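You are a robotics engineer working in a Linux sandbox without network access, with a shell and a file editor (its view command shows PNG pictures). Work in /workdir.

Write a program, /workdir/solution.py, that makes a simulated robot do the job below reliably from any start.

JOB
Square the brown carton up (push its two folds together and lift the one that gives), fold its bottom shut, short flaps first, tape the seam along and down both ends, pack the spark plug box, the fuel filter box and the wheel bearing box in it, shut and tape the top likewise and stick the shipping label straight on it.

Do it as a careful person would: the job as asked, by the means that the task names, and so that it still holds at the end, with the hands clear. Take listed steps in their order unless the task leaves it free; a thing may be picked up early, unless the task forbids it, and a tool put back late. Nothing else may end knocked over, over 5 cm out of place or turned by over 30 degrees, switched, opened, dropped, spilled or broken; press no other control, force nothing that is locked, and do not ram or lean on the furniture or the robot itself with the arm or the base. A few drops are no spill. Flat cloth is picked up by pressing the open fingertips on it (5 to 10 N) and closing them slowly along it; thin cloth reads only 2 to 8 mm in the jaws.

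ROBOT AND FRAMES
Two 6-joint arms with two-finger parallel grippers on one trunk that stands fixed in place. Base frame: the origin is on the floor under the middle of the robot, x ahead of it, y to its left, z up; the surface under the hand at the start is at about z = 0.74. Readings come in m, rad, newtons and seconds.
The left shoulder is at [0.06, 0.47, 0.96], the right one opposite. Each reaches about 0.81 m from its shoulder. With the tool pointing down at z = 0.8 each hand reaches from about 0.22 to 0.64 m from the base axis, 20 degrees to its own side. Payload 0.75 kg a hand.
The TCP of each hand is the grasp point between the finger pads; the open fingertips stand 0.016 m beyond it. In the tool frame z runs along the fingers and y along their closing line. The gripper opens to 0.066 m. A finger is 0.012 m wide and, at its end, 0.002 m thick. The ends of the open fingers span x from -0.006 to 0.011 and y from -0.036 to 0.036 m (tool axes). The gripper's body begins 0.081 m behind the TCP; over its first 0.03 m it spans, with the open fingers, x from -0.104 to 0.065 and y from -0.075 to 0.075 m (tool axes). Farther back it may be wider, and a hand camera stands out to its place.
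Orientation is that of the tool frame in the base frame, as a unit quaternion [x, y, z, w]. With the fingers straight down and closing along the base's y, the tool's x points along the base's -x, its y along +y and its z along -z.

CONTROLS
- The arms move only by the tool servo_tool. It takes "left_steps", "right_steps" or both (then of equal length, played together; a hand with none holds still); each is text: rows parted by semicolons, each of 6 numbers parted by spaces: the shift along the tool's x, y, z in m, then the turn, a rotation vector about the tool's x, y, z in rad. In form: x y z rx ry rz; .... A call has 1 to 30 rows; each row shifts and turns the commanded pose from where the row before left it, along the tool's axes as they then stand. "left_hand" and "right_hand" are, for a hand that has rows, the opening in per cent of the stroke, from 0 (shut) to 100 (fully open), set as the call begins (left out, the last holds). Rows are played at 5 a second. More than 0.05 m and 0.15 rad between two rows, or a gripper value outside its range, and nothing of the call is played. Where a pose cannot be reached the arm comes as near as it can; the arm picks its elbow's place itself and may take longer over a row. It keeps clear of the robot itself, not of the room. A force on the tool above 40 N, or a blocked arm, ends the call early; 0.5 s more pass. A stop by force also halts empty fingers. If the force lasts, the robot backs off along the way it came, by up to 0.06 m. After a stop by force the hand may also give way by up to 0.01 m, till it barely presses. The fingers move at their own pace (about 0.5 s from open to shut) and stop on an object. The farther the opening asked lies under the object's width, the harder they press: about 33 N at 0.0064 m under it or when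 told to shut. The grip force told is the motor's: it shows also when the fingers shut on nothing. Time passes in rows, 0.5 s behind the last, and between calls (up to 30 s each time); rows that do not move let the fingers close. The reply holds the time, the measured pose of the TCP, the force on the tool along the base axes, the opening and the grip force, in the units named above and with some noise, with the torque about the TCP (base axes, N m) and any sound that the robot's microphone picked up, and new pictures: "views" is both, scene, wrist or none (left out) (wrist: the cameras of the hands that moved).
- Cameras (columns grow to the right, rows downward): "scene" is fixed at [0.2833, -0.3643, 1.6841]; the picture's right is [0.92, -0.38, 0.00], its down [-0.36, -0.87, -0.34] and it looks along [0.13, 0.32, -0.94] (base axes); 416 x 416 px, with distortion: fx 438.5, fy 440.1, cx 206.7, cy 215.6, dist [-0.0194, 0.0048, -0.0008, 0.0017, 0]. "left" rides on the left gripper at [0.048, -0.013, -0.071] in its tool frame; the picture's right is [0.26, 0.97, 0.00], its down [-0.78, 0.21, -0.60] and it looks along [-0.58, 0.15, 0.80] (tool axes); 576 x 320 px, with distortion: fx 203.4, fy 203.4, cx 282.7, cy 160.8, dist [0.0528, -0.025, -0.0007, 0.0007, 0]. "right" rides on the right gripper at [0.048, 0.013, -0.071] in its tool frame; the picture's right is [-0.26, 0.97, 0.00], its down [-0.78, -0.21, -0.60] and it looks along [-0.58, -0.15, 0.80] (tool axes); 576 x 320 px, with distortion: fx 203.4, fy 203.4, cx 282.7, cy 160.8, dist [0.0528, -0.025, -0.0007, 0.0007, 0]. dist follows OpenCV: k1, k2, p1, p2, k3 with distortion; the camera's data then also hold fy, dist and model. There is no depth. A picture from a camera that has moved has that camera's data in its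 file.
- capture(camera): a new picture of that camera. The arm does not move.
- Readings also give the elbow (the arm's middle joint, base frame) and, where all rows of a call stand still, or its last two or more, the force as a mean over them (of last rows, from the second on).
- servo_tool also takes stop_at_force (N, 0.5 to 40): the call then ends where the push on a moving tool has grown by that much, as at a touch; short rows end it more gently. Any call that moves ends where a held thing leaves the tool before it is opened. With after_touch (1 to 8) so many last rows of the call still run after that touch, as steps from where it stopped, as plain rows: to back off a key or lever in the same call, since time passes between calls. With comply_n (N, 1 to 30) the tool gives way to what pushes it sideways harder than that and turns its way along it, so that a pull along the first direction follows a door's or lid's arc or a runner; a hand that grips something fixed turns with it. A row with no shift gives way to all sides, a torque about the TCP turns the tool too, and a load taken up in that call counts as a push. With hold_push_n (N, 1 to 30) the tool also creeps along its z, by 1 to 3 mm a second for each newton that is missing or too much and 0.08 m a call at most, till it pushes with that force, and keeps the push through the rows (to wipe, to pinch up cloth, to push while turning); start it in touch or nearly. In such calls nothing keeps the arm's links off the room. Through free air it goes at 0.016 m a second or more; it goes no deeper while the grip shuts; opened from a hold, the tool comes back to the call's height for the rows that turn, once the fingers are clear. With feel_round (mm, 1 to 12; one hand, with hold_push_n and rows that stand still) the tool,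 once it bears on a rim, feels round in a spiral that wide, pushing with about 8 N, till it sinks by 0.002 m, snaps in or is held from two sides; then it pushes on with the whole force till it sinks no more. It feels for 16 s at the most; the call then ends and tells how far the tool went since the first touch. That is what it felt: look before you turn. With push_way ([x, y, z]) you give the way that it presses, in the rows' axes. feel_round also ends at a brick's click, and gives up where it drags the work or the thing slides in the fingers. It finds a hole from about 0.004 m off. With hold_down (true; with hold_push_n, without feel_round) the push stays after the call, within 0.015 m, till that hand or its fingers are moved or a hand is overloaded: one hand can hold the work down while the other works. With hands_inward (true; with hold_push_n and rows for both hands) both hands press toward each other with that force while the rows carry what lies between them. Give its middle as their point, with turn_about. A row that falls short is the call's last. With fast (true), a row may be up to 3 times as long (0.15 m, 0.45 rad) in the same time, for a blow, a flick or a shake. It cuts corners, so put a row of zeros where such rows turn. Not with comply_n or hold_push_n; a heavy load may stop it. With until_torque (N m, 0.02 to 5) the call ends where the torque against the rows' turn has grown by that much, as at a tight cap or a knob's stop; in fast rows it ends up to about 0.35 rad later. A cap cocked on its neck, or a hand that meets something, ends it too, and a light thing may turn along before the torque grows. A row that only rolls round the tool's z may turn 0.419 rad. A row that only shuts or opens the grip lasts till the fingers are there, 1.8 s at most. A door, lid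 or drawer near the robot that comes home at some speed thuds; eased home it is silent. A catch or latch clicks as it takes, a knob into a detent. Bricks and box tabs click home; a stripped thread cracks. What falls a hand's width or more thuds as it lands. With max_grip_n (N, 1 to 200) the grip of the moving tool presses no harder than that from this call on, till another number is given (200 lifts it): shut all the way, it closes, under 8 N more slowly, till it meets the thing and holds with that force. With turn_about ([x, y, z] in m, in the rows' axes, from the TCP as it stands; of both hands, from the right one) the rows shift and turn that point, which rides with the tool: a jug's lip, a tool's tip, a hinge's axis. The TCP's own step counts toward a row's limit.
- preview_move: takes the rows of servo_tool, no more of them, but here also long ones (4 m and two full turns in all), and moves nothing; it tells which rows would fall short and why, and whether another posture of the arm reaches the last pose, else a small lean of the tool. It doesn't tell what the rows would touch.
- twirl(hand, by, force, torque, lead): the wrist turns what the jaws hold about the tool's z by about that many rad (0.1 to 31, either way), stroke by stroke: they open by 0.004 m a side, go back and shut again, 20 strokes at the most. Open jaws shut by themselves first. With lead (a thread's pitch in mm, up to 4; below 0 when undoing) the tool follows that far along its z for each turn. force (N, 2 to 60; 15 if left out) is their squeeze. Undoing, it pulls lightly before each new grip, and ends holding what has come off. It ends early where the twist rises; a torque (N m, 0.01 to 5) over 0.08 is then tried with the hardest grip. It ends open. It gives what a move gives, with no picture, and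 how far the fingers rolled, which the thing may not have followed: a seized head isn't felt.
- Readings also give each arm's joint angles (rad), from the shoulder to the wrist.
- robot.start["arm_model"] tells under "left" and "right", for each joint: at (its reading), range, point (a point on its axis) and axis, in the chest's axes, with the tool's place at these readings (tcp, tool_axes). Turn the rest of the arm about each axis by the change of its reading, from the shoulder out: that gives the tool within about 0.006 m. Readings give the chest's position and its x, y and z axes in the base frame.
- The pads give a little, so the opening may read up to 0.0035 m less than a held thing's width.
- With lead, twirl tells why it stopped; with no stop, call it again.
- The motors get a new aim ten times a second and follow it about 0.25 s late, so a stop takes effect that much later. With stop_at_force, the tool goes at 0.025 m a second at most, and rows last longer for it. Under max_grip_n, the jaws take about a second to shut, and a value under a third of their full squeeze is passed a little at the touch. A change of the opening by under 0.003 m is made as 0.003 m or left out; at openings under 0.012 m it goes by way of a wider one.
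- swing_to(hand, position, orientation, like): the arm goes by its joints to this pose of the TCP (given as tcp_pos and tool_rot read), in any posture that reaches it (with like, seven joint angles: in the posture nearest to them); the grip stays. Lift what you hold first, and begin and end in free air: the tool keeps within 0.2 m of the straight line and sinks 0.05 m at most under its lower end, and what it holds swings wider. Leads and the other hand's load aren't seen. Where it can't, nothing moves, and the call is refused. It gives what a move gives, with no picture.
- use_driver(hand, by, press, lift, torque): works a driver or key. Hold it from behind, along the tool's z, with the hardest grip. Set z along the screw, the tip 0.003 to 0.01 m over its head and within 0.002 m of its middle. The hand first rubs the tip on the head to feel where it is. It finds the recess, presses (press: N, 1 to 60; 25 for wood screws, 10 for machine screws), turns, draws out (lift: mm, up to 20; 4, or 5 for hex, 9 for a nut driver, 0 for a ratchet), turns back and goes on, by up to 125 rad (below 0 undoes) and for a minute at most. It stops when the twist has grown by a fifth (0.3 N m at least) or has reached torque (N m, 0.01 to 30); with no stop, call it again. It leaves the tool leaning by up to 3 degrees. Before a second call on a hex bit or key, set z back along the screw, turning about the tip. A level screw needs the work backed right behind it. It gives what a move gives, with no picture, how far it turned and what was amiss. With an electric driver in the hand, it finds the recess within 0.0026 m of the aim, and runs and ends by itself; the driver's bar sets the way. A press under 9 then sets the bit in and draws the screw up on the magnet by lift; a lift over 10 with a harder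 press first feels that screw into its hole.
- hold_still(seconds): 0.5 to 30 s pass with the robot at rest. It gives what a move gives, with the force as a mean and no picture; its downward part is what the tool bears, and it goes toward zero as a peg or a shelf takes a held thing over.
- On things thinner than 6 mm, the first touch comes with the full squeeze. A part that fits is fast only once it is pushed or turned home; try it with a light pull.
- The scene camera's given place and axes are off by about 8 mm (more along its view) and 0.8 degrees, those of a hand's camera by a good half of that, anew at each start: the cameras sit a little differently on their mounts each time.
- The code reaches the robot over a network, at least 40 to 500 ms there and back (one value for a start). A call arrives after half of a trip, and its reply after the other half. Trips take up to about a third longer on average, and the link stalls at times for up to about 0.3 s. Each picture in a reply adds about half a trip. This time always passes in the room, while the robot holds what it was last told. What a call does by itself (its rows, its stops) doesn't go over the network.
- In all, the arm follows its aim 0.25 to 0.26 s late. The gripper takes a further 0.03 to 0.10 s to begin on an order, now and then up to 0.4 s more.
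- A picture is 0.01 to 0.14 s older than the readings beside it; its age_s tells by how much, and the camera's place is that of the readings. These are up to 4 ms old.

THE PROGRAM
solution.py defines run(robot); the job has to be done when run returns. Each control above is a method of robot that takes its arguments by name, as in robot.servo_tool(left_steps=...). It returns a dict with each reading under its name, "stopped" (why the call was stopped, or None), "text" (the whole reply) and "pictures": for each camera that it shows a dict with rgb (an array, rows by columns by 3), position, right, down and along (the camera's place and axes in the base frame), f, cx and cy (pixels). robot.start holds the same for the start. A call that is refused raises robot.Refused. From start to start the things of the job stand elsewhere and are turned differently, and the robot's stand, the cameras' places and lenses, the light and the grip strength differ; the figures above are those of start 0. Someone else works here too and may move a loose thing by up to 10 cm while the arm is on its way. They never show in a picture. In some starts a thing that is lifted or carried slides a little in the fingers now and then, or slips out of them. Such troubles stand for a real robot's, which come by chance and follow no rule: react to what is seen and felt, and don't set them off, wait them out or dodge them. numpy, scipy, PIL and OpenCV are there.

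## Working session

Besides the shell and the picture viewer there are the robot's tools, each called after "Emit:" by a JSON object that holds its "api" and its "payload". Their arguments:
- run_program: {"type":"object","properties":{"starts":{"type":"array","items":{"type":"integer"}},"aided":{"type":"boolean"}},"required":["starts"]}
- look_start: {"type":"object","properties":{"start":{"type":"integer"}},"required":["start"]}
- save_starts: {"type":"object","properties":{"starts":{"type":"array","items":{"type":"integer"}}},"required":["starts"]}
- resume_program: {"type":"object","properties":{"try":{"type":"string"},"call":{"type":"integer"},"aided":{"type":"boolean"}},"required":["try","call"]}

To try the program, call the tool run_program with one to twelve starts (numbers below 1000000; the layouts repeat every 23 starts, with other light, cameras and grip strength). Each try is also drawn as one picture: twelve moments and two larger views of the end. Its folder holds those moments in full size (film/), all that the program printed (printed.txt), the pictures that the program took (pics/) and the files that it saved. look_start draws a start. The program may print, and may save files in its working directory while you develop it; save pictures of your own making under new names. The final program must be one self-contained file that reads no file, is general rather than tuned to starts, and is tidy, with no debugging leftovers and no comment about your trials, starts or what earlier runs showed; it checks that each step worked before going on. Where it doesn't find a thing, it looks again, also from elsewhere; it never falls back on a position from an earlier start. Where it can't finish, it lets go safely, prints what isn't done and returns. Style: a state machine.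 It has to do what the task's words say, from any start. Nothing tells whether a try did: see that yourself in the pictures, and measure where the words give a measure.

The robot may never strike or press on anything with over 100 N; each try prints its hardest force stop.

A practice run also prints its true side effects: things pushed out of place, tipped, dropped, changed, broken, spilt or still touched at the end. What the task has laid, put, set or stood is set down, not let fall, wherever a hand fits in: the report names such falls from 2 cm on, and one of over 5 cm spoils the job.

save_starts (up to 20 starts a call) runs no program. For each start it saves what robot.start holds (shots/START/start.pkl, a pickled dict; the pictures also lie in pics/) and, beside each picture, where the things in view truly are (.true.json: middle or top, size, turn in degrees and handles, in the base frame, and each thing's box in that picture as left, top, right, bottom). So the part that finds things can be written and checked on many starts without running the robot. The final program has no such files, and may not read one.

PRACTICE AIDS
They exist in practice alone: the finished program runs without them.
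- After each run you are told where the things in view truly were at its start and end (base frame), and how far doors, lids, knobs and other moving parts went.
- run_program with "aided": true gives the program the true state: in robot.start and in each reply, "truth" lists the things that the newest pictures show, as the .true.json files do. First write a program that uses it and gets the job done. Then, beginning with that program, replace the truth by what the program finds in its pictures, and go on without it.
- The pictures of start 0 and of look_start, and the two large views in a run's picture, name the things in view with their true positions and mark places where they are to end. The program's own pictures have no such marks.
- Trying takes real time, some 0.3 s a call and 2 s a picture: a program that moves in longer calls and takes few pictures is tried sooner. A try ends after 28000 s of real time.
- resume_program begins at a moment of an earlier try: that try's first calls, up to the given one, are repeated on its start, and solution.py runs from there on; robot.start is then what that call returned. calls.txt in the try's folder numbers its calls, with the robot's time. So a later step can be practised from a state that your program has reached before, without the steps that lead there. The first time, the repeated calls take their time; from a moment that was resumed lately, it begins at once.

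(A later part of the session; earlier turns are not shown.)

```bash
cd /workdir && cat src/p2_survey.py src/p3_sight.py
```

```text
# ---------------------------------------------------------------- survey

def balance(views):
    """Sets the colour cast of one camera by the green of the table."""
    tints = []
    for view in views:
        uv = view.project(lattice((0.3, -0.5, TABLE), (0.66, 0.5, TABLE), 0.01))
        tints += [pick(view.tints, uv[None])[0][view.shows(uv)]]
    tints = np.vstack(tints)
    tints = tints[(tints[:, 0] > 4.1) & (tints[:, 1] < -0.02)]
    green = np.median(tints[tints[:, 1] < np.percentile(tints[:, 1], 70)], axis=0)
    views[0].cast += np.clip(green - (4.75, -0.16, 0.07), (-0.5, -0.1, -0.12), (0.5, 0.1, 0.12))


def ridge_points(image, least):
    """Sub-pixel places where the image rises most steeply, and the way it rises there."""
    gx, gy = (cv2.GaussianBlur(cv2.Sobel(image, cv2.CV_32F, i, 1 - i) / 8, (0, 0), 0.7) for i in (1, 0))
    slope = np.hypot(gx, gy)
    v, u = np.nonzero(slope > max(least, np.percentile(slope, 85)))
    uv, peak = np.column_stack([u, v]).astype(float), slope[v, u]
    way = np.column_stack([gx[v, u], gy[v, u]]) / peak[:, None]
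    before, after = pick(slope, np.stack([uv - way, uv + way], 1)).T
    keep = (peak > before) & (peak >= after)
    uv += way * (0.5 * (before - after) / np.minimum(before - 2 * peak + after, -1e-9))[:, None]
    return uv[keep], way[keep]


def tan_edges(view):
    """Rays to the border between card or wood and the table, and its inward normals."""
    r, g, _ = np.moveaxis(view.smooth, 2, 0)
    uv, way = ridge_points((r - g) / cv2.GaussianBlur(r + g, (0, 0), 3), 0.015)
    beside = uv[:, None] + way[:, None] * vec(3, 4, -3, -4)[:, None]
    keep = (pick(view.colours, beside, cv2.INTER_NEAREST) == (TAN, TAN, MAT, MAT)).all(1)
    if not keep.any():
        return np.zeros((0, 3)), np.zeros((0, 2))
    return view.sights(uv[keep][::3]), way[keep][::3]


class Slab:
    """A flat tan thing on the table: the flat carton or a board.

    Each stretch of its outline is given as: outward normal, from and to along the side, and the
    distance out and height of its upper and of its lower edge.
    """

    def __init__(self, size, stretches, near, reach, yaws):
        self.size, self.near, self.reach, self.yaws = size, near, reach, yaws
        self.normals = np.array([s[0] for s in stretches])
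        self.figures = np.array([s[1:] for s in stretches])
        self.place = None

    def sides(self, place, eye):
        """Both ends and the outward normal of each stretch, as seen from the eye."""
        frame = flat(*place, TABLE)
        eye = frame.inv() @ eye
        first, last, out1, z1, out2, z2 = self.figures.T
        out = self.normals @ eye
        upper = (out1 - out) / (eye[2] - z1) > (out2 - out) / (eye[2] - z2)
        middle = self.normals * np.where(upper, out1, out2)[:, None] + np.where(upper, z1, z2)[:, None] * Z
        along = abs(self.normals[:, [1, 0, 2]])
        return (frame @ (middle + along * first[:, None]), frame @ (middle + along * last[:, None]),
                self.normals @ frame.R.T)


def board(size, near):
    a, b = size[0] / 2, size[1] / 2
    stretches = [(n, -along, along, out, 0.006, out, 0.0005) for n, out, along in
                 ((X, a, b), (-X, a, b), (Y, b, a), (-Y, b, a))]
    return Slab(size, stretches, near, 0.16, (-90, 90))


def flat_carton():
    stretches = [(Y, -0.045, 0.045, 0.185, 0.006, 0.185, 0.0005), (-Y, -0.045, 0.045, 0.185, 0.012, 0.185, 0.005)]
    for n in (X, -X):
        flap = sorted(n[0] * vec(0.055, 0.12))
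        stretches += [(n, 0.04, 0.18, 0.1225, 0.009, 0.1258, 0.002), (n, -0.03, 0.03, 0.1258, 0.012, 0.1258, 0.0005),
                      (n, -0.18, -0.04, 0.1258, 0.012, 0.1225, 0.003),
                      (Y, *flap, 0.182, 0.006, 0.182, 0.0005), (-Y, *flap, 0.182, 0.012, 0.182, 0.005)]
    return Slab((0.252, 0.366), stretches, (0.45, 0.02), 0.16, (-45, 46))


class Plan:
    """A level grid of points over the table."""

    def __init__(self, low, high, step):
        self.step = step
        self.xs, self.ys = (np.arange(a, b, step) for a, b in zip(low, high))
        self.x, self.y = np.meshgrid(self.xs, self.ys, indexing="ij")

    def warp(self, view, image, z):
        points = np.stack([self.x, self.y, np.full_like(self.x, z)], -1)
        return pick(image.astype(np.float32), view.project(points).reshape(*self.x.shape, 2))

    def box_kernel(self, size, yaw, rim):
        """Masks of a turned rectangle and of a rim round it."""
        n = int((math.hypot(*size) / 2 + rim) / self.step) + 1
        x, y = np.meshgrid(*[np.arange(-n, n + 1) * self.step] * 2, indexing="ij")
        c, s = math.cos(yaw), math.sin(yaw)
        out = np.maximum(abs(c * x + s * y) - size[0] / 2, abs(c * y - s * x) - size[1] / 2)
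        return (out <= 0).astype(np.float32), ((out > 0) & (out < rim)).astype(np.float32), out

    def best(self, score, allowed):
        i = np.unravel_index(np.argmax(np.where(allowed, score, -np.inf)), score.shape)
        return score[i], self.x[i], self.y[i]


def correlate(image, kernel):
    return cv2.filter2D(image, -1, kernel, borderType=cv2.BORDER_CONSTANT)


def guess_slabs(views, slabs):
    """Rough places of the slabs, from a plan of tan and table votes."""
    plan = Plan((0.1, -0.7), (0.9, 0.7), 0.005)
    tan = sum(plan.warp(v, v.colours == TAN, BOARD_TOP) for v in views)
    table = sum(plan.warp(v, v.colours == MAT, BOARD_TOP) for v in views)
    bare, wood = table / (tan + table + 0.5), tan / (tan + table + 0.5)
    for slab in slabs:
        allowed = np.hypot(plan.x - slab.near[0], plan.y - slab.near[1]) < slab.reach
        found = []
        for yaw in np.arange(*slab.yaws, 3) * DEG:
            inside, rim, out = plan.box_kernel(slab.size, yaw, 0.02)
            border = inside * (out > -0.02)
            score = (correlate(bare, rim / rim.sum() - inside / inside.sum() - border / border.sum())
                     + correlate(wood, border / border.sum()))
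            found.append((*plan.best(score, allowed), yaw))
        score, *slab.place = max(found)
        if score < 0.5:
            raise Trouble("the flat carton and the two boards were not all seen")
        local = flat(*slab.place).inv() @ np.stack([plan.x, plan.y, 0 * plan.x], -1)
        taken = (abs(local[..., :2]) < vec(*slab.size) / 2).all(-1)
        bare[taken], wood[taken] = 0.5, 0.0


def outlines(slabs, places, eye):
    return [np.vstack(part) for part in zip(*(s.sides(p, eye) for s, p in zip(slabs, places)))]


def side_planes(start, end, eye):
    normals = np.cross(start - eye, end - eye)
    return normals / np.linalg.norm(normals, axis=1, keepdims=True)


def match_sides(pose, rays, inward, sides, gate):
    """For each edge ray the side that it belongs to, or -1."""
    start, end, outward = sides
    planes = side_planes(start, end, pose.p)
    planes *= -np.sign((planes * outward).sum(1))[:, None]
    rays = rays @ pose.R.T
    hits = pose.p + rays * ((BOARD_TOP - pose.p[2]) / np.minimum(rays[:, 2:], -1e-3))
    along = ((hits[:, None] - start) * (end - start)).sum(2) / ((end - start) ** 2).sum(1)
    facing = (planes @ pose.R)[:, :2]
    facing /= np.linalg.norm(facing, axis=1, keepdims=True)
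    miss = abs(rays @ planes.T)
    miss[(abs(along - 0.5) > 0.5 + 0.3 * gate / np.linalg.norm(end - start, axis=1))
         | (inward @ facing.T < 0.9)] = np.inf
    return np.where(miss.min(1) < gate, miss.argmin(1), -1)


def calibrate(body, views, slabs):
    """Fits the errors of both arms and all cameras, and the slabs' places, to the edges in the views."""
    arm_spread = np.r_[0.02, 0.01, 0.012, 0.05, 0.04, 0.025, [0.005] * 3, 0.006, 0.01, 0.002, [0.005] * 3, [0.006] * 3]
    spread = np.r_[arm_spread, arm_spread, 0.005, 0.005, 0.012, [0.009] * 3, [1.0] * 3 * len(slabs)]
    spans = {body.left: slice(0, 18), body.right: slice(18, 36), None: slice(36, 42)}
    prior = np.r_[np.zeros(42), np.ravel([s.place for s in slabs])]
    edges = [tan_edges(v) for v in views]

    def misses(x, view, rays, which):
        pose = view.placed(x[spans[view.arm]])
        start, end, _ = outlines(slabs, x[42:].reshape(-1, 3), view.told.p)
        return ((rays @ pose.R.T) * side_planes(start, end, pose.p)[which]).sum(1) * view.focal[0]

    x = prior.copy()
    for gate in (30, 24, 18, 13, 9, 6, 4, 3, 2.5, 2.5):
        H, g = np.diag(spread ** -2), (x - prior) / spread ** 2
        shares = []
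        for view, (rays, inward) in zip(views, edges):
            view.pose = view.placed(x[spans[view.arm]])
            sides = outlines(slabs, x[42:].reshape(-1, 3), view.pose.p)
            which = match_sides(view.pose, rays, inward, sides, gate / view.focal[0])
            shares.append(((which >= 0).sum(), len(which)))
            rays, which = rays[which >= 0], which[which >= 0]
            r = misses(x, view, rays, which)
            columns = np.r_[np.arange(42)[spans[view.arm]], 42:len(x)]
            J = np.column_stack([misses(x + 1e-5 * np.eye(len(x))[c], view, rays, which) - r for c in columns]) / 1e-5
            weight = 0.15 / (1 + (3 * r / gate) ** 2) / (gate / 2.5) ** 2
            H[np.ix_(columns, columns)] += J.T @ (J * weight[:, None])
            g[columns] += J.T @ (weight * r)
        x -= np.linalg.solve(H, g)
    for arm in body.arms.values():
        arm.errors = x[spans[arm]].copy()
    body.scene_errors = x[36:42].copy()
    for view in views:
        view.pose = view.placed(x[spans[view.arm]])
    for slab, place in zip(slabs, x[42:].reshape(-1, 3)):
        slab.place = place
    return np.array(shares)


def make_slabs():
    return [flat_carton(), board((0.35, 0.16), (0.48, 0.35)), board((0.35, 0.22), (0.45, -0.32))]


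REST = vec(-0.25, -0.55, 2.1, 0.0, 1.45, -0.25)
SURVEY = np.array([[-0.1, -0.62, 2.72, 0.88, 0.62, -2.67], [0.47, 0.66, 1.12, -0.36, 1.72, -2.66],
                   [0.8, 0.15, 1.86, -0.09, 1.02, -2.01], [1.45, -0.12, 2.28, -1.48, 1.39, -1.31],
                   [0.53, 0.13, 2.0, -0.58, 0.57, -0.91], [0.7, -0.14, 2.55, 1.94, 0.48, -0.6],
                   [0.56, 0.3, 1.58, 0.39, 1.71, -0.1], [0.95, -0.11, 2.12, 0.13, 0.63, 0.89],
                   [0.18, 0.18, 1.89, 1.17, 1.17, 1.93], [0.54, 0.56, 1.17, 0.04, 1.48, 2.02]])


def survey(body):
    """Looks at the table from many sides, calibrates, and returns the slabs and the views."""
    arms = (body.left, body.right)
    for arm in arms:
        body.swing(arm, REST)
    views = [body.look("scene")]
    for q in SURVEY:
        body.sweep({arm: q for arm in arms})
        body.call("hold_still", seconds=0.5)
        views += [body.look(arm.name) for arm in arms]
    body.sweep({arm: REST for arm in arms})
    for arm in (None, *arms):
        balance([view for view in views if view.arm is arm])
    slabs = make_slabs()
    for _ in range(2):
        guess_slabs(views, slabs)
        shares = calibrate(body, views, slabs)
    return slabs, views, shares


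# ---------------------------------------------------------------- models of things, and finding them in pictures

@lru_cache
def prism(sides):
    """Normals of the faces of a unit prism about z, and its edges: both ends and both faces."""
    angles = np.arange(sides) * 2 * math.pi / sides
    normals = np.vstack([[rz(a) @ X for a in angles], Z, -Z])
    corners = [rz(a) @ vec(1, math.tan(math.pi / sides), 0) for a in angles]
    edges = [edge for i, c in enumerate(corners) for edge in (
        (c - Z, c + Z, i, (i + 1) % sides), (corners[i - 1] + Z, c + Z, i, sides), (corners[i - 1] - Z, c - Z, i, sides + 1))]
    return (normals, *(np.array(column) for column in zip(*edges)))


class Solid:
    """A box, or a cylinder about its z, and the colours that it shows, the main one first."""

    def __init__(self, frame, half, colours=(), sides=4):
        self.frame, self.half, self.colours, self.sides = frame, np.asarray(half, float), colours, sides

    def placed(self, pose):
        return Solid(pose @ self.frame, self.half, self.colours, self.sides)

    def distance(self, points):
        local = abs(self.frame.inv() @ points)
        if self.sides > 4:
            local[..., 0], local[..., 1] = np.hypot(local[..., 0], local[..., 1]), 0
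        out = local - self.half
        return np.linalg.norm(np.maximum(out, 0), axis=-1) + np.minimum(out.max(-1), 0)

    def points(self, step):
        """Points all over the solid."""
        half = self.half * (0.7, 0.7, 1) if self.sides > 4 else self.half
        return self.frame @ lattice(-half, half, step)

    def hides(self, eye, points):
        normals = prism(self.sides)[0]
        start, end = ((self.frame.inv() @ p) / self.half @ normals.T for p in (eye, points))
        with np.errstate(divide="ignore", invalid="ignore"):
            reach = (1 - start) / (end - start)
        enters, leaves = np.where(end < start, reach, 0).max(1), np.where(end >= start, reach, 1).min(1)
        return (leaves - np.maximum(enters, 0)) * np.linalg.norm(points - eye, axis=1) > 0.0015

    def contour(self, eye, step):
        """Points of the outline as seen from the eye, and the way it runs there, in the solid's frame."""
        normals, start, end, first, second = prism(self.sides)
        facing = normals @ ((self.frame.inv() @ eye) / self.half) > 1
        rim = facing[first] != facing[second]
        start, run = start[rim] * self.half, (end - start)[rim] * self.half
        length = np.linalg.norm(run, axis=1)
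        counts = np.round(length / step).astype(int)
        which = np.repeat(np.arange(len(run)), counts)
        shares = (np.arange(len(which)) - (counts.cumsum() - counts)[which] + 0.5) / counts[which]
        return start[which] + run[which] * shares[:, None], (run / length[:, None])[which]


class Thing:
    """Something on the table or in a hand: solids in a frame that may be found anew."""

    def __init__(self, name, parts, pose=None, step=0.005):
        self.name, self.fixed, self.pose, self.step = name, parts, pose or Pose(), step
        self.shape = np.zeros(0)
        self.hold = None                      # its pose in the frame of the tool that carries it

    def parts(self, shape):
        return self.fixed

    def moved(self, change, axes):
        """Pose and shape after a shift and turn along the axes and a change of the shape."""
        return (Pose(self.pose.p + axes @ change[:3], turn(axes @ change[3:6]) @ self.pose.R), self.shape + change[6:])

    def built(self, pose, shape):
        return [part.placed(pose) for part in self.parts(shape)]

    @property
    def solids(self):
        return self.built(self.pose, self.shape)

    @cached_property
    def cloud(self):
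        return np.vstack([part.points(0.025) for part in self.parts(self.shape)])


class Outline:
    """Points on the visible outlines of solids in one view, with the edges that lie near each."""

    def __init__(self, view, solids, screens, step, reach, only=None):
        eye = view.pose.p
        chosen = [i for i, solid in enumerate(solids) if solid.colours and only in (None, i)]
        rims = [solids[i].contour(eye, step) for i in chosen]
        self.view, self.owner = view, np.repeat(chosen, [len(rim[0]) for rim in rims])
        self.local, runs = (np.vstack(part) for part in zip(*rims))
        points = self.points(solids)
        uv = view.project(points)
        along = view.project(self.points(solids, 0.001 * runs)) - uv
        seen = view.shows(uv) & (np.linalg.norm(along, axis=1) > 0.1)
        for solid in solids + screens:
            seen[seen] = ~solid.hides(eye, points[seen])
        inward = view.project(self.points(solids, -0.01 * self.local))[seen] - uv[seen]
        self.owner, self.local, self.uv, along = self.owner[seen], self.local[seen], uv[seen], along[seen]
        along /= np.linalg.norm(along, axis=1, keepdims=True)
        self.out = along[:, ::-1] * (1, -1)
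        self.out *= -np.sign((self.out * inward).sum(1))[:, None]
        self.places = self.weights = np.zeros((0, 1))
        self.clear = np.zeros(0, bool)
        if seen.any():
            self.search(solids, along, reach)

    def points(self, solids, shift=0.0):
        turns, places = (np.array([getattr(s.frame, part) for s in solids])[self.owner] for part in "Rp")
        return np.einsum("nij,nj->ni", turns, self.local + shift) + places

    def search(self, solids, along, reach):
        steps = np.arange(-reach - 3, reach + 4)
        line = self.uv[:, None] + self.out[:, None] * steps[:, None]
        slopes = np.stack([pick(image, line) for image in self.view.slopes], -1)
        across, lengthwise = (np.linalg.norm(np.einsum("nscd,nd->nsc", slopes, way), axis=2) for way in (self.out, along))
        before, peak, after = across[:, 2:-4], across[:, 3:-3], across[:, 4:-2]
        colours = pick(self.view.colours, line, cv2.INTER_NEAREST)
        own = np.array([np.isin(np.arange(8), solid.colours) for solid in solids])[self.owner[:, None], colours]
        strength = np.clip((peak - 2 * lengthwise[:, 3:-3] - 0.01) / 0.05, 0, 1) * (peak > before) * (peak >= after)
        self.weights = (strength * own[:, :-6] * np.where(own[:, 6:], 0.5, 1.0)
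                        * np.where(colours[:, 6:] == UNCLEAR, 0.3, 1.0))
        self.places = steps[3:-3] + 0.5 * (before - after) / np.minimum(before - 2 * peak + after, -1e-9) * (strength > 0)
        self.clear = (colours[:, [reach, reach + 6]] != UNCLEAR).all(1)

    def pull(self, blur):
        """How surely each point has an edge within about so many pixels, and how far out that lies."""
        odds = self.weights * np.exp(-0.5 * (self.places / blur) ** 2)
        total = odds.sum(1)
        return total / (total + 0.2), (odds * self.places).sum(1) / (total + 1e-9)


def refine(thing, views, screens, spread, axes=np.eye(3)):
    """Fits a thing's outline to the edges in the views; spread tells how far each figure may be off.

    Returns the share of the outline that has an edge, and the number of its points in clear view.
    """
    spread = np.r_[spread, np.zeros(6 + len(thing.shape) - len(spread))]
    free, change = np.nonzero(spread)[0], np.zeros(len(spread))
    for blur in np.geomspace(max(6.0, 1000 * thing.step), 1.2, 11):
        solids = thing.built(*thing.moved(change, axes))
        varied = [thing.built(*thing.moved(change + 1e-4 * np.eye(len(spread))[i], axes)) for i in free]
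        H, g = np.diag(spread[free] ** -2.0), -change[free] / spread[free] ** 2
        found = count = 0
        for view in views:
            line = Outline(view, solids, screens, thing.step, math.ceil(2.5 * blur))
            if not len(line.uv):
                continue
            sure, offset = line.pull(blur)
            J = np.column_stack([((view.project(line.points(s)) - line.uv) * line.out).sum(1) for s in varied]) / 1e-4
            H += J.T @ (J * sure[:, None]) * 0.1 / blur
            g += J.T @ (sure * offset) * 0.1 / blur
            found, count = found + (sure[line.clear] > 0.4).sum(), count + line.clear.sum()
        change[free] += np.linalg.solve(H, g) * (1.5 if blur > 2 else 1.0)
    thing.pose, thing.shape = thing.moved(change, axes)
    return found / max(count, 1), count


def votes(solids, views, step, poses, against=1.0):
    """For each pose, how well the colours in the views agree with the solids standing there: -1 to 1."""
    turns, places = np.array([pose.R for pose in poses]), np.array([pose.p for pose in poses])
    total, count = np.zeros(len(poses)), 0
    for solid in solids:
        if not solid.colours:
            continue
        worth = np.float32([0, -1, -1, -0.3, -0.3, -0.3, -0.3, -0.3]) * against
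        worth[list(solid.colours[1:])], worth[solid.colours[0]] = 0, 1
        inner = Solid(solid.frame, np.maximum(solid.half - 0.003, 0), sides=solid.sides).points(step)
        points = np.einsum("pij,nj->pni", turns, inner) + places[:, None]
        for view in views:
            total += worth[pick(view.colours, view.project(points).reshape(len(poses), -1, 2), cv2.INTER_NEAREST)].sum(1)
            count += len(inner)
    return total / count


def seek(thing, views, reach, swing):
    """Puts a thing where its colours are, within a reach and a turn about the upright from where it was."""
    rng = np.random.default_rng(0)
    parts, span = thing.parts(thing.shape), vec(reach, reach, swing)
    trials = rng.uniform(-span, span, (2500, 3))
    for against, blur in ((0, 0.15), (0.3, 0.08), (1, 0.04), (1, 0.02), (1, 0.0)):
        poses = [Pose(thing.pose.p + (x, y, 0), rz(yaw) @ thing.pose.R) for x, y, yaw in trials]
        best = np.argsort(-votes(parts, views, 5 * thing.step, poses, against))[:15]
        trials = np.vstack([trials[best], np.repeat(trials[best], 25, 0) + rng.normal(0, blur * span, (375, 3))])
    thing.pose = poses[best[0]]
```

```bash
cd /workdir && cat src/p4_things.py src/p5_cell.py src/p6_grips.py
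```

```text
# ---------------------------------------------------------------- the things of the job

CARD = (TAN, ORANGE, WHITE)
END, SIDE, SHEET = 0.1115, 0.077, 0.00175        # middles of the carton's end and side walls; half the card's thickness
SHORT_HINGE, LONG_HINGE, FLAP = 0.0465, 0.0505, 0.075
LID = LONG_HINGE + SHEET                         # outer face of the shut long flaps
NEAR, FAR, LEFT, RIGHT = range(1, 5)             # where the upper flaps' angles stand in the carton's shape


class Carton(Thing):
    """The squared carton: x runs along the seam, z toward the end that is being worked on.

    Its shape is the shear, then the inward angles of the four upper and of the four lower flaps.
    """

    def __init__(self, pose):
        super().__init__("carton", None, pose, 0.008)
        self.shape = np.zeros(9)

    def parts(self, shape):
        shear = shape[0]
        across = SIDE * (rz(shear) @ Y)
        walls = ((-END * X, math.pi + shear, SIDE, SHORT_HINGE), (END * X, shear, SIDE, SHORT_HINGE),
                 (across, math.pi / 2, END, LONG_HINGE), (-across, -math.pi / 2, END, LONG_HINGE))
        walls = [(Pose(middle, rz(yaw)), width, hinge) for middle, yaw, width, hinge in walls]
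        parts = [Solid(wall, (SHEET, width + SHEET, hinge), CARD) for wall, width, hinge in walls]
        for up, angles in ((1, shape[1:5]), (-1, shape[5:])):
            for (wall, width, hinge), angle in zip(walls, angles):
                frame = wall @ Pose(up * hinge * Z, ry(-up * angle)) @ Pose(up * FLAP / 2 * Z)
                parts.append(Solid(frame, (SHEET, width - 0.0045, FLAP / 2), CARD))
        return parts


def make_flat_carton(place):
    parts = [Solid(Pose(0.0045 * Z), (LONG_HINGE, 0.185, 0.004), CARD), Solid(Pose(0.0045 * Z), (0.1245, 0.182, 0.004), CARD)]
    return Thing("flat carton", parts, flat(*place, TABLE), 0.012)


def make_box(name, size, colours):
    return Thing(name, [Solid(Pose(), vec(*size) / 2, colours)], Pose((0, 0, BOARD_TOP + size[2] / 2)), 0.003)


def make_gun():
    """The tape gun: its frame lies in the roller, x away from the handle, y toward the roll, z along the roller."""
    parts = [Solid(Pose((-0.23, 0.033, 0)), (0.065, 0.0105, 0.018), (RED,)),
             Solid(Pose((-0.106, 0.06, 0)), (0.036, 0.036, 0.0245), (RED,), 24),
             Solid(Pose((-0.106, 0.06, 0)), (0.053, 0.053, 0.024), (ORANGE, RED), 24),
             Solid(Pose(), (0.012, 0.012, 0.027), sides=12),
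             Solid(Pose((-0.08, 0.03, -0.027)), (0.09, 0.03, 0.002))]
    return Thing("tape gun", parts, Pose((0, 0, BOARD_TOP + 0.029)), 0.005)


def make_label():
    return Thing("label", [Solid(Pose(), (0.057, 0.038, 0.0002), (WHITE,))], Pose((0, 0, BOARD_TOP + 0.075)), 0.005)


def make_leaflet():
    """The leaflet on its stand; its frame lies in its lower edge."""
    sheet = Pose(R=ry(30 * DEG)) @ Pose(0.152 * Z)
    return Thing("leaflet", [Solid(sheet, (0.001, 0.21, 0.152), (WHITE, TAN))], Pose((0, 0, TABLE)), 0.015)


def block(name, place, size):
    """A plain box that stands at the place and only has to be kept clear of."""
    return Thing(name, [Solid(Pose(size[2] / 2 * Z), vec(*size) / 2)], place)


# ---------------------------------------------------------------- free moves and looks

ON_TABLE = (0.02, 0.02, 0, 0, 0, 0.1)         # how far a thing on the table may be off along and about each axis


class Cell(Body):
    """The robot with a model of what stands round it. It plans free moves and keeps track of things."""

    MARGIN = 0.02

    def __init__(self, robot):
        super().__init__(robot)
        self.both = (self.left, self.right)
        self.table = block("table", flat(0.7, 0, 0, TABLE - 0.1), (0.9, 1.6, 0.1))
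        self.things = [self.table, block("stand", flat(0, 0, 0, TABLE), (0.34, 1.4, 0.095))]
        self.things += [block("shoulder", Pose(arm.shoulder - (0.03, 0, 0.13)), (0.17, 0.17, 0.2)) for arm in self.both]

    def obstacles(self, *spared):
        return [solid for thing in self.things if thing not in spared and not thing.hold for solid in thing.solids]

    @staticmethod
    def clearance(arm, postures, solids, width=None):
        """Distance between the arm and the nearest solid, in each posture."""
        bulks = [arm.bulk(q, width) for q in postures]
        points, radii = np.array([bulk[0] for bulk in bulks]), bulks[0][1]
        least = np.full(len(points), 0.1)
        for solid in solids:
            near = (solid.distance(points[:, ::7]) - radii[::7]).min(1) < least + 0.06
            if near.any():
                least[near] = np.minimum(least[near], (solid.distance(points[near]) - radii).min(1))
        return least

    def apart(self, postures):
        """Distance between the two arms in each row; postures maps the arms that move to as many rows."""
        count = len(next(iter(postures.values())))
        gaps = []
        for pair in zip(*(postures.get(arm, [arm.goal] * count) for arm in self.both)):
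            (a, ra), (b, rb) = (arm.bulk(q) for arm, q in zip(self.both, pair))
            gaps.append((cdist(a, b) - ra[:, None] - rb).min() if a[:, 1].min() - b[:, 1].max() < 0.1 else 0.1)
        return np.array(gaps)

    def route(self, arm, goal, alone):
        """Postures that lead the arm to the goal through free air, or None. Alone, it also avoids the other arm."""
        solids = self.obstacles()

        def free(postures):
            gaps = self.clearance(arm, postures, solids)
            return np.minimum(gaps, self.apart({arm: postures}) - 0.015) if alone else gaps

        def ways_out(q):
            pose, wrist = arm.fk(q), 1 if q[4] > 0 else -1
            home = unit((arm.shoulder - pose.p) * (1, 1, 0))
            poses = [pose.back(0.07)] + [pose.shifted(up * Z + out * home) for up, out in
                                         ((0.07, 0), (0.05, 0.07), (0.13, 0.03), (0.12, 0.12), (0.2, 0.08))]
            return [[]] + [[arm.ik(p, wrist)] for p in poses if arm.room(p, wrist) > 0.03]

        needed = min(self.MARGIN, *(free([arm.goal, goal]) - 0.002))
        checked = {}

        def passable(a, b):
            key = a.tobytes() + b.tobytes()
            if key not in checked:
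                count = 2 + int(max(abs(b - a).max() / 0.15, abs(b - a)[:3].max() / 0.04))
                checked[key] = free(np.linspace(a, b, count)).min() >= needed
            return checked[key]

        middles = ([], [REST], [np.r_[REST[:3], goal[3:]]], [np.r_[REST[:3], arm.goal[3:]], np.r_[REST[:3], goal[3:]]])
        routes = [[arm.goal, *a, *m, *b, goal] for a in ways_out(arm.goal) for m in middles for b in ways_out(goal)]
        routes.sort(key=lambda stops: (abs(np.diff(stops, axis=0)) * (3, 3, 3, 1, 1, 1)).max(1).sum() + 0.1 * len(stops))
        return next((stops[1:] for stops in routes if all(map(passable, stops, stops[1:]))), None)

    def travel(self, goals, **options):
        """Brings arms to postures through free air, together where they keep clear of each other."""
        routes = {arm: self.route(arm, q, len(goals) == 1) for arm, q in goals.items()}
        if None in routes.values():
            raise Trouble("no free way was found for an arm")
        if len(goals) > 1:
            gaps = self.apart(self.paced(routes))
            if gaps.min() < min(0.035, gaps[0] - 0.003, gaps[-1] - 0.003):
                self.travel({self.left: REST})
                for arm in (self.right, self.left):
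                    self.travel({arm: goals[arm]}, **{k: v for k, v in options.items() if k.startswith(arm.name)})
                return
        self.sweep(routes, **options)
        for arm, q in goals.items():
            if abs(arm.q - q).max() > 0.2:
                self.swing(arm, q)

    def anchor(self, *arms):
        for arm in arms:
            arm.drift = np.zeros(6)
            self.swing(arm, arm.goal)

    def vantage(self, arm, eye, target):
        """The nearest free posture that puts the hand's camera at the eye and the target above its fingers, or None."""
        postures = []
        for roll, wrist in itertools.product(np.arange(0, 360, 20) * DEG, (1, -1)):
            pose = Pose(eye, aim(target - eye, vec(1, 0.01, 0.02)) @ rz(roll) @ rx(-0.25)) @ arm.seat.inv()
            if arm.room(pose, wrist) > 0.15:
                postures.append(arm.ik(pose, wrist))
        postures.sort(key=lambda q: abs(q - arm.goal).max())
        solids = self.obstacles()
        return next((q for q in postures if self.clearance(arm, [q], solids)[0] > 0.035), None)

    def views(self, *arms):
        """Pictures from the scene camera and from these hands, once they have come to rest."""
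        return [self.look(camera) for camera in ["scene"] + [arm.name for arm in arms]]

    def look_at(self, target, offsets):
        """Pictures of a place; offsets maps each arm that is to look to where its camera stands from that place."""
        goals = {arm: self.vantage(arm, target + offset, target) for arm, offset in offsets.items()}
        goals = {arm: q for arm, q in goals.items() if q is not None}
        if goals:
            self.travel(goals)
        return self.views(*goals)

    def fit(self, thing, views, spread=ON_TABLE, axes=np.eye(3)):
        """Fits a thing to the views and tells whether they show it there."""
        share, count = refine(thing, views, self.obstacles(thing, self.table), spread, axes)
        return count >= 25 and share > 0.45

    def spot(self, thing, views, reach, swing, spread=ON_TABLE):
        """Like fit, but searches round the place too. What isn't found stays where it was thought to be."""
        pose, shape = thing.pose, thing.shape
        for wide in (False, True):
            if wide:
                seek(thing, views, reach, swing)
            if self.fit(thing, views, spread):
                return True
            thing.pose, thing.shape = pose, shape
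        return False


# ---------------------------------------------------------------- where the hands go; angles in degrees
# A function that takes a side (1 left, -1 right) gives the tool's pose and the force that it exerts there.

def sin(degrees):
    return math.sin(degrees * DEG)


def cos(degrees):
    return math.cos(degrees * DEG)


def slant(heading, tilt):
    """Fingers that point down and are tilted toward the heading."""
    return rz(heading * DEG) @ ry(-tilt * DEG) @ DOWN


def corner_at(point, R, x=0.004):
    """Tool pose that puts the fingertips at the point; x picks their far edge (-0.002), middle or camera edge (0.01)."""
    return Pose(point - R @ vec(x, 0, TIP), R)


def resting(point, R, normal=Z):
    """Tool pose whose fingertips rest on a surface at the point."""
    return corner_at(point + normal * (abs(normal @ R) @ (0.006, 0.001, 0)), R)


def fork(side, frame, y, z, tilt, force=0.0, down=0.0):
    """Open fingers that stand against a fold of the carton."""
    pose = corner_at(vec(0, y, max(z, 0.012 * sin(tilt))), slant(-90 * side, tilt), -0.002)
    return frame @ pose, -side * force * frame.R[:, 1] - down * Z


def forks_on_folds(side, frame, crease, opening, rise, tilts, force, low=0.0):
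    """The tube stands on a crease, is opened so far, and its long lower wall has risen so far from the table."""
    spread = 0.0025 * sin(opening / 2)
    if side > 0:
        return fork(1, frame, crease + 0.22 * cos(rise) + spread, 0.22 * sin(rise) + 0.001 - low, tilts[0], force,
                    4.0 * (rise < 1))
    return fork(-1, frame, crease - 0.148 * cos(opening - rise) - spread, 0.15 * sin(opening - rise) - 0.001 - low,
                tilts[1], force)


def palm(side, frame, lean, tilt=None, force=0.0, out=0.0):
    """Open fingers against a long wall. They come from above when the lean is 0, from the robot's side at -90."""
    normal, above = side * Y, ry(lean * DEG) @ Z
    if tilt is None:                  # fingertips grip the card only while they point no more than a little downward
        tilt = math.asin(min(sin(25), 0.2 / max(0.01, (frame.R @ above)[2]))) / DEG
    R = aim(-(normal * cos(tilt) + above * sin(tilt)), -above)
    return frame @ tip_at(normal * (SIDE + 0.0015 + out + 0.002 * sin(tilt)), R), -force * frame.R @ normal


def splaying(side, K, angle, load=1.0):
    """Open fingers that bend a long flap outward."""
    radius, tilt = 0.058, 33
    way, normal = vec(0, side * sin(angle), cos(angle)), vec(0, -side * cos(angle), sin(angle))
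    gap = SHEET + (FLAP - radius) * max(0.0, math.tan((tilt + 16 - angle) * DEG))
    point = vec(0, side * SIDE, LONG_HINGE) + radius * way + gap * normal
    return K @ corner_at(point, slant(-90 * side, tilt), 0.01), -load * 0.25 / radius * K.R @ normal


def folding_short(side, K, angle, load=1.0):
    """Shut fingers that fold a short flap inward: the left hand the far one."""
    radius = np.interp(angle, (30, 90, 146), (0.06, 0.05, 0.04))
    way, normal = vec(-side * sin(angle), 0, cos(angle)), vec(side * cos(angle), 0, sin(angle))
    gap = SHEET + (FLAP - radius) * math.tan(max(0, 19 - angle) * DEG) + 0.002 * abs(cos(angle)) + 0.003 * sin(angle)
    point = vec(side * END, 0, SHORT_HINGE) + radius * way + gap * normal
    return K @ corner_at(point, slant(-90 * side, 25)), -load * 0.22 / radius * K.R @ normal


def folding_long(side, K, angle, load=1.0, radius=0.057):
    """Shut fingers that fold a long flap inward."""
    way, normal = vec(0, -side * sin(angle), cos(angle)), vec(0, side * cos(angle), sin(angle))
    R = slant(-78 - K.yaw / DEG, 45) if side > 0 else slant(57, 50)
    point = vec(0.03, side * SIDE, LONG_HINGE) + radius * way + SHEET * normal
    return K @ resting(point, R, normal), -load * 4.3 * K.R @ normal


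def straddling(K, y=0.0, lift=0.0):
    """The right hand's open fingers across the seam, one on each long flap; the one on the left flap may be lifted."""
    R = slant(57, 50)
    across = unit(np.cross(R[:, 1] * np.sign(R[0, 1]), Z))
    return K @ resting(vec(0.03, y, LID + lift / 2), turn(-across * lift / STROKE) @ R)


def holding_side(K):
    """The right hand's open fingers on the right long flap, clear of the tape."""
    return K @ resting(vec(-0.02, -0.06, LID), slant(90, 50))


GUN_MASS, GUN_CENTRE = 0.38, vec(-0.115, 0.05, 0)
GUN_GRIP = tip_at(vec(-0.19, 0.033, -0.02), DOWN @ rz(math.pi))        # the tool's pose in the gun's frame
ROLLER = 0.012


def rolled(G, angle, lift=0.0):
    """The gun that lay at G, rolled up onto the rim of its roll."""
    rim = Pose((0, 0.113, -0.027))
    return (G @ rim @ Pose(R=rx(-angle * DEG)) @ rim.inv()).shifted(lift * Z)


def gun_over(K, x, z, lean):
    """The gun with its roller across the seam, and its handle leaning from the upright toward the far end."""
    return K @ Pose((x, 0, z), ry(lean * DEG) @ np.column_stack([-Z, -X, Y]))


def taping(hold, K, x, z, lean, forward=0.0, up=0.0):
    """The tool's pose that puts the roller there while it exerts these forces; the wrist's roll gives under them."""
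    G, force = gun_over(K, x, z, lean), K.R @ vec(forward, 0, up)
    tool = G @ hold.inv()
    twist = (np.cross(G.p - tool.p, force) + np.cross(G @ GUN_CENTRE - tool.p, 9.81 * GUN_MASS * Z)) @ tool.R[:, 2]
    return tool @ Pose(R=rz(2.5 * DEG * twist)), force


def pinching(B, height, heading, lean, along):
    """Fingers round the top of a box whose middle is at B."""
    return B @ Pose(R=rz(heading * DEG)) @ corner_at(vec(along, 0, height / 2 - 0.011), slant(0, lean))


def nipping(F, x, z, y=0.0):
    """Fingers above and below a label whose frame is F; its x points to its free end."""
    return F @ corner_at(vec(x, y, z), ry(22 * DEG) @ aim(X, Y))
```

```bash
cd /workdir && cat dev/harness.py dev/load.py dev/e40.py dev/use.sh dev/lg.sh dev/show.py dev/t35.py dev/dry.py dev/mkworlds.py solution.py
```

```text
from load import *
import traceback
class Proxy:
    def __init__(s,robot,n=0):
        s._r=robot; s.start=robot.start; s.Refused=robot.Refused; s.n=n; s.truth={}; s.t0=time.time(); s.clock=0; s.body=None; s.take(robot.start,'start',{})
    def take(s,r,name,kw):
        s.fresh={t['name']:t for t in r.get('truth') or []}; s.truth.update(s.fresh); s.clock=r.get('clock',s.clock); s.last=r
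        e={k:v for k,v in r.items() if k!='pictures'}; e.update(call=name,kw=kw,n=s.n,wall=time.time()-s.t0,pics={})
        if s.body: e['arms']={h:dict(goal=a.goal.copy(),errors=a.errors.copy(),sent=a.sent.p.copy(),sentR=a.sent.R.copy(),push=a.push.copy()) for h,a in s.body.arms.items()}; e['scene_errors']=s.body.scene_errors
        for c,p in (r.get('pictures') or {}).items():
            e['pics'][c]={k:v for k,v in p.items() if k!='rgb'}; fn='p%04d_%s.png'%(s.n,c); e['pics'][c]['file']=fn
            cv2.imwrite(fn,p['rgb'][...,::-1])
        with open('log.pkl','ab') as f: pickle.dump(e,f)
        for line in r.get('text','').split('\n'):
            if not line.startswith(('clock','left','right','chest','pictures','truth','taken')) and line.strip(): say('  #%d %s'%(s.n,line[:200]))
        return r
    def __getattr__(s,name):
        def f(**kw):
            r=getattr(s._r,name)(**kw); s.n+=1; return s.take(r,name,kw)
        return f
_log=[]
def say(*a):
    if not _log: _log.append(open('log.txt','w'))
    print(*a,file=_log[0],flush=True)
class NS: pass
def begin(robot,ck=None):
    if ck is None:
        px=Proxy(robot); body=Body(px); st=NS()
    else:
        body,st,n=pickle.load(open('/workdir/runs/'+ck+'.pkl','rb')); px=Proxy(robot,n); body.robot=px; body.read(robot.start)
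    px.body=body; return body,st
def mark(body,st,name):
    px=body.robot; body.robot=None
    pickle.dump((body,st,px.n),open(name+'.pkl','wb')); body.robot=px; say('MARK',name,'call',px.n,'t',px.clock,'wall %.0f'%(time.time()-px.t0))
def rep(body,tag=''):
    px=body.robot; out=[]
    for a in body.arms.values():
        out.append('%s e%s F%s w%.0f'%(a.name[0],np.round((a.pose.p-a.target.p)*1000).astype(int).tolist(),np.round(a.force).astype(int).tolist(),a.width*1000))
    T=px.fresh; c=''
    for n,t in sorted(T.items()):
        if 'now' in t: w=n.split(); c+=' %s%s:%.0f'%(w[2][0].upper(),w[3][0],t['now'])
    if 'brown carton' in T: t=T['brown carton']; c+=' C%s y%.0f t%s'%(t['centre'],t['yaw'],t['tilt'])
    say('%d %s'%(px.n,tag),*out,'|',c)
def snap(body,tag='',*cams):
    V=[body.look(c) for c in cams or ['scene']]; rep(body,tag); return V
def guarded(f):
    def run(robot):
        try: f(robot)
        except Exception: say(traceback.format_exc()[-900:])
    return run
def peek(b,arm,eye,tgt,low=0.80,keep=None,pitch=-0.3,go=True):
    """put the arm's camera at eye, looking at tgt (a little above the fingers)"""
    if not hasattr(arm,'seat'): arm.seat=b.look(arm.name).seat
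    pts=np.vstack([HAND_BODY,finger_points(arm.width)]); best=[]
    for roll in np.arange(0,360,15)*DEG:
        T=Pose(eye,aim(vec(*tgt)-vec(*eye),vec(1,0.01,0.013))@rz(roll)@rx(pitch))@arm.seat.inv(); P=T@pts
        if P[:,2].min()>low and arm.room(T)>0.1 and (keep is None or keep(P)): best.append((abs(arm.ik(T)-arm.goal).max(),roll,T))
    if not best: say('no peek',eye); return None
    T=min(best,key=lambda x:x[0])[2]
    if go: b.sweep({arm:arm.ik(T)}); b.call('hold_still',seconds=0.5); return b.look(arm.name)
    return T
def cpose(b):
    """true pose of the carton from its walls: x from right wall to left wall, z along the tube (toward the top flaps)"""
    T=b.robot.fresh; g=lambda n:T.get('brown carton '+n)
    return {n:vec(*t['centre']) for n in ('left wall','right wall','back wall') for t in [g(n)] if t},{n:vec(*t['axis']) for n in ('left wall','right wall','back wall') for t in [g(n)] if t}
import glob,pickle,json,time,os,sys
for _f in sorted(glob.glob('/workdir/src/p*.py')): exec(compile(open(_f).read(),_f,'exec'))
np.set_printoptions(precision=4,suppress=True,linewidth=170)
def readlog(d):
    out=[]
    with open(d+'/log.pkl','rb') as f:
        while True:
            try: e=pickle.load(f); out.append({**(out[-1] if out else {}),**e})
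            except EOFError: return out
class Fake:
    class Refused(Exception): pass
    def __init__(s,start): s.start=start
def logviews(d,body=None):
    L=readlog(d); body=body or Body(Fake(L[0])); V=[]
    for e in L:
        body.read(e)
        if 'arms' in e:
            for h,a in e['arms'].items(): body.arms[h].errors=a['errors']
            body.scene_errors=e['scene_errors']
        for c,p in e['pics'].items():
            v=View({**p,'rgb':cv2.imread(d+'/'+p['file'])[...,::-1].copy()},body.arms.get(c),body.casts[c]); v.file=p['file']; v.e=e
            v.pose=v.placed(body.scene_errors if v.arm is None else v.arm.errors); V.append(v)
    return body,V
from harness import *
@guarded
def run(robot):
    px=Proxy(robot); b=Cell(px); px.body=b; st=NS()
    slabs,V,sh=survey(b); st.slabs=slabs; say([s.place for s in slabs],sh.sum(0),b.casts); mark(b,st,'cal')
#!/bin/bash
printf "import sys; sys.path.insert(0,'/workdir/dev')\n" > /workdir/solution.py; cat /workdir/dev/$1.py >> /workdir/solution.py; date
#!/bin/bash
# show the log of the newest run (or $1)
d=${1:-$(ls -d /workdir/runs/* | tail -1)}; cut -c1-${2:-190} $d/log.txt | sed -E 's/ [BFLR][bt]:-?0\b//g; s/ w(66|0)\b//g'
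from load import *
def draw(v,things,screens=(),scale=1,reach=3):
    im=cv2.resize(v.rgb[...,::-1],None,fx=scale,fy=scale,interpolation=cv2.INTER_CUBIC).copy()
    for t in things:
        o=Outline(v,t.solids,list(screens),t.step,reach)
        if not len(o.uv): continue
        s,_=o.pull(1.2)
        for uv,k,c in zip(o.uv,s,o.clear): cv2.circle(im,tuple(((uv+0.5)*scale-0.5).round().astype(int)),1 if scale>1.4 else 0,(0,255,0) if k>0.4 else (255,0,255) if c else (255,255,0),-1)
    return im
def sheet(ims,cols,out='/workdir/v/a.png'):
    h=max(i.shape[0] for i in ims); w=max(i.shape[1] for i in ims); ims=[np.pad(i,((0,h-i.shape[0]),(0,w-i.shape[1]),(0,0))) for i in ims]
    ims+=[0*ims[0]]*(-len(ims)%cols); cv2.imwrite(out,np.vstack([np.hstack(ims[i:i+cols]) for i in range(0,len(ims),cols)]))
def around(v,im,p,scale,r=110):
    c=(v.project(p)[0]*scale).astype(int); c=np.clip(c,r,np.array(im.shape[1::-1])-r); return im[c[1]-r:c[1]+r,c[0]-r:c[0]+r]
from show import *
def load(d):
    body,V=logviews(d); T={t['name']:t for v in V for t in v.e.get('truth') or []}
    b,st,n=pickle.load(open(d+'/cal.pkl','rb')); V=[v for v in V if 0<v.e['n']<45]
    for v in V:
        if v.arm: v.arm.errors=b.arms[v.arm.name].errors
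        v.cast=b.casts[v.arm.name if v.arm else 'scene']; v.pose=v.placed(b.scene_errors if v.arm is None else v.arm.errors)
    return b,st.slabs,V,T
if __name__=='__main__':
  from truth0 import flatpose
  ims=[]
  for d in sorted(glob.glob('/workdir/runs/077_*')):
    b,slabs,V,T=load(d)
    things=[make_box('spark plug box',(0.088,0.026,0.026),(RED,WHITE,UNCLEAR)),make_box('fuel filter box',(0.07,0.036,0.034),(GREEN,WHITE,UNCLEAR,MAT)),make_box('wheel bearing box',(0.048,0.048,0.024),(BLUE,WHITE,UNCLEAR)),make_label(),make_gun(),make_flat_carton(slabs[0].place),make_leaflet()]
    o=d[-7:]
    for t,s,n in zip(things,(2,2,2,2,1,0,3),('spark plug box','fuel filter box','wheel bearing box','shipping label','red tape gun','brown carton back wall','carton leaflet')):
        t.pose.p[:2]=slabs[s].place[:2] if s<3 else (0.76,0); U=[v for v in V if v.shows(v.project(t.pose.p))[0]]
        if s: seek(t,U,0.2 if s<3 else 0.12,{1:math.pi,2:math.pi/2,3:0.4}[s])
        q=refine(t,U,[],(0.01,0.01,0,0,0,0.1))
        if s==3: o+=' leaf %s %.0f %.2f'%(t.pose.p[:2].round(3),t.pose.yaw/DEG,q[0])+str([(T[k]['centre'][:2],T[k]['yaw']) for k in ('carton leaflet','washing tub') if k in T]); continue
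        p=t.pose@vec(-0.141,0.05,0) if s==1 else t.pose.p; c=flatpose(T).p if s==0 else vec(*T[n]['centre']); y=flatpose(T).yaw/DEG if s==0 else T[n]['yaw']
        o+=' (%d,%d,%d|%.0f)'%(*((p-c)[:2]*1000).round(),round(wrap(t.pose.yaw/DEG-y,90)),q[0]*100)
    print(o); ims.append(draw(V[0],things))
  sheet(ims,4)
"""python3 dev/dry.py eN : kinematic dry run (joints follow their goals, pictures are blank)"""
import sys,os,importlib,re; sys.path.insert(0,'/workdir/dev')
import harness
from harness import *
name=sys.argv[1]; src=open('/workdir/dev/%s.py'%name).read(); ck=re.search(r"begin\(robot,'([^']*)'",src).group(1)
b,st,n=pickle.load(open('/workdir/runs/'+ck+'.pkl','rb')); Lg=readlog('/workdir/runs/'+ck.split('/')[0]); last=[e for e in Lg if e['n']<=n][-1]
T={}
for e in Lg:
    if e['n']<=n: T.update({t['name']:t for t in e.get('truth') or []})
PIC={}
for d in ('007_start20',):
    for e in readlog('/workdir/runs/'+d):
        for c,p in e['pics'].items(): PIC[c]=(p,e)
class Dry:
    class Refused(Exception): pass
    def __init__(s): s.start={k:v for k,v in last.items() if k not in('pics','arms')}; s.start['text']=''; s.start['truth']=list(T.values()); s.t=0
    def __getattr__(s,name):
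        def f(**kw):
            r=dict(s.start); body=BODY[0]
            for h,a in body.arms.items():
                r[h+'_joint angles']=np.insert(a.goal,2,0).tolist()
                if h+'_hand' in kw: s.start[h+'_grip_width']=r[h+'_grip_width']=kw[h+'_hand']*STROKE/100
            s.t+=0.8+0.2*max([kw[k].count(';')+1 for k in kw if k.endswith('_steps')] or [0]); r['clock']=s.t
            if name=='capture':
                c=kw['camera']; p,e=PIC[c]; p=dict(p,rgb=np.zeros((8,8,3),np.uint8))
                if c!='scene':
                    a=body.arms[c]; M=a.chain(a.goal)[0]@a.chain(np.delete(e[c+'_joint angles'],2))[0].inv()
                    p['position']=M@p['position']
                    for k in ('right','down','along'): p[k]=M.R@p[k]
                r['pictures']={c:p}
            return r
        return f
BODY=[]; _b=harness.begin
def begin(robot,ck=None):
    b,st=_b(robot,ck); BODY.append(b); return b,st
harness.begin=begin
os.makedirs('/tmp/dry',exist_ok=True); os.chdir('/tmp/dry')
importlib.import_module(name).run(Dry())
t=open('log.txt').read().splitlines(); print('\n'.join(x[:150] for x in t if not re.match(r'\d+ |     roller',x)))
from t35 import *
out={}
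for d in sorted(glob.glob('/workdir/runs/077_*'))+['/workdir/runs/007_start21']:
    if '007' in d: continue
    b,slabs,V,T=load(d); w={}
    things=[make_box('red',(0.088,0.026,0.026),(RED,WHITE,UNCLEAR)),make_box('green',(0.07,0.036,0.034),(GREEN,WHITE,UNCLEAR,MAT)),make_box('blue',(0.048,0.048,0.024),(BLUE,WHITE,UNCLEAR)),make_label(),make_gun(),make_flat_carton(slabs[0].place),make_leaflet()]
    for t,s in zip(things,(2,2,2,2,1,0,3)):
        t.pose.p[:2]=slabs[s].place[:2] if s<3 else (0.68,0); U=[v for v in V if v.shows(v.project(t.pose.p+0.05*Z))[0]]
        if s: seek(t,U,0.2 if s<3 else 0.12,{1:math.pi,2:math.pi/2,3:0.1}[s])
        refine(t,U,[],(0.01,0.01,0,0,0,0.1)); w[t.name]=t.pose
    w['gb']=flat(*slabs[1].place,TABLE); w['sb']=flat(*slabs[2].place,TABLE)
    plan=Plan((0.15,-0.15),(0.4,0.2),0.004); m=sum(plan.warp(v,(v.colours==MAT)|(v.colours==TAN),TABLE) for v in V); n=sum(plan.warp(v,v.colours>0,TABLE) for v in V)
    e=[plan.xs[np.argmax(m[:,j]/(n[:,j]+1)>0.6)] for j in (5,40,80)]
    s=int(d.split('start')[1]); out[s]={k:(v.p,v.R) for k,v in w.items()}; print(s,'edge',np.round(e,3),'leaf',w['leaflet'].p[:2].round(3),'gun',w['tape gun'].p[:2].round(3),round(w['tape gun'].yaw/DEG),'gb',slabs[1].place.round(3),'sb',slabs[2].place.round(3))
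pickle.dump(out,open('/workdir/dev/worlds.pkl','wb'))
import sys; sys.path.insert(0,'/workdir/dev')
from harness import *
@guarded
def run(robot):
    px=Proxy(robot); b=Cell(px); px.body=b; st=NS()
    slabs,V,sh=survey(b); st.slabs=slabs; say([s.place for s in slabs],sh.sum(0),b.casts); mark(b,st,'cal')
```

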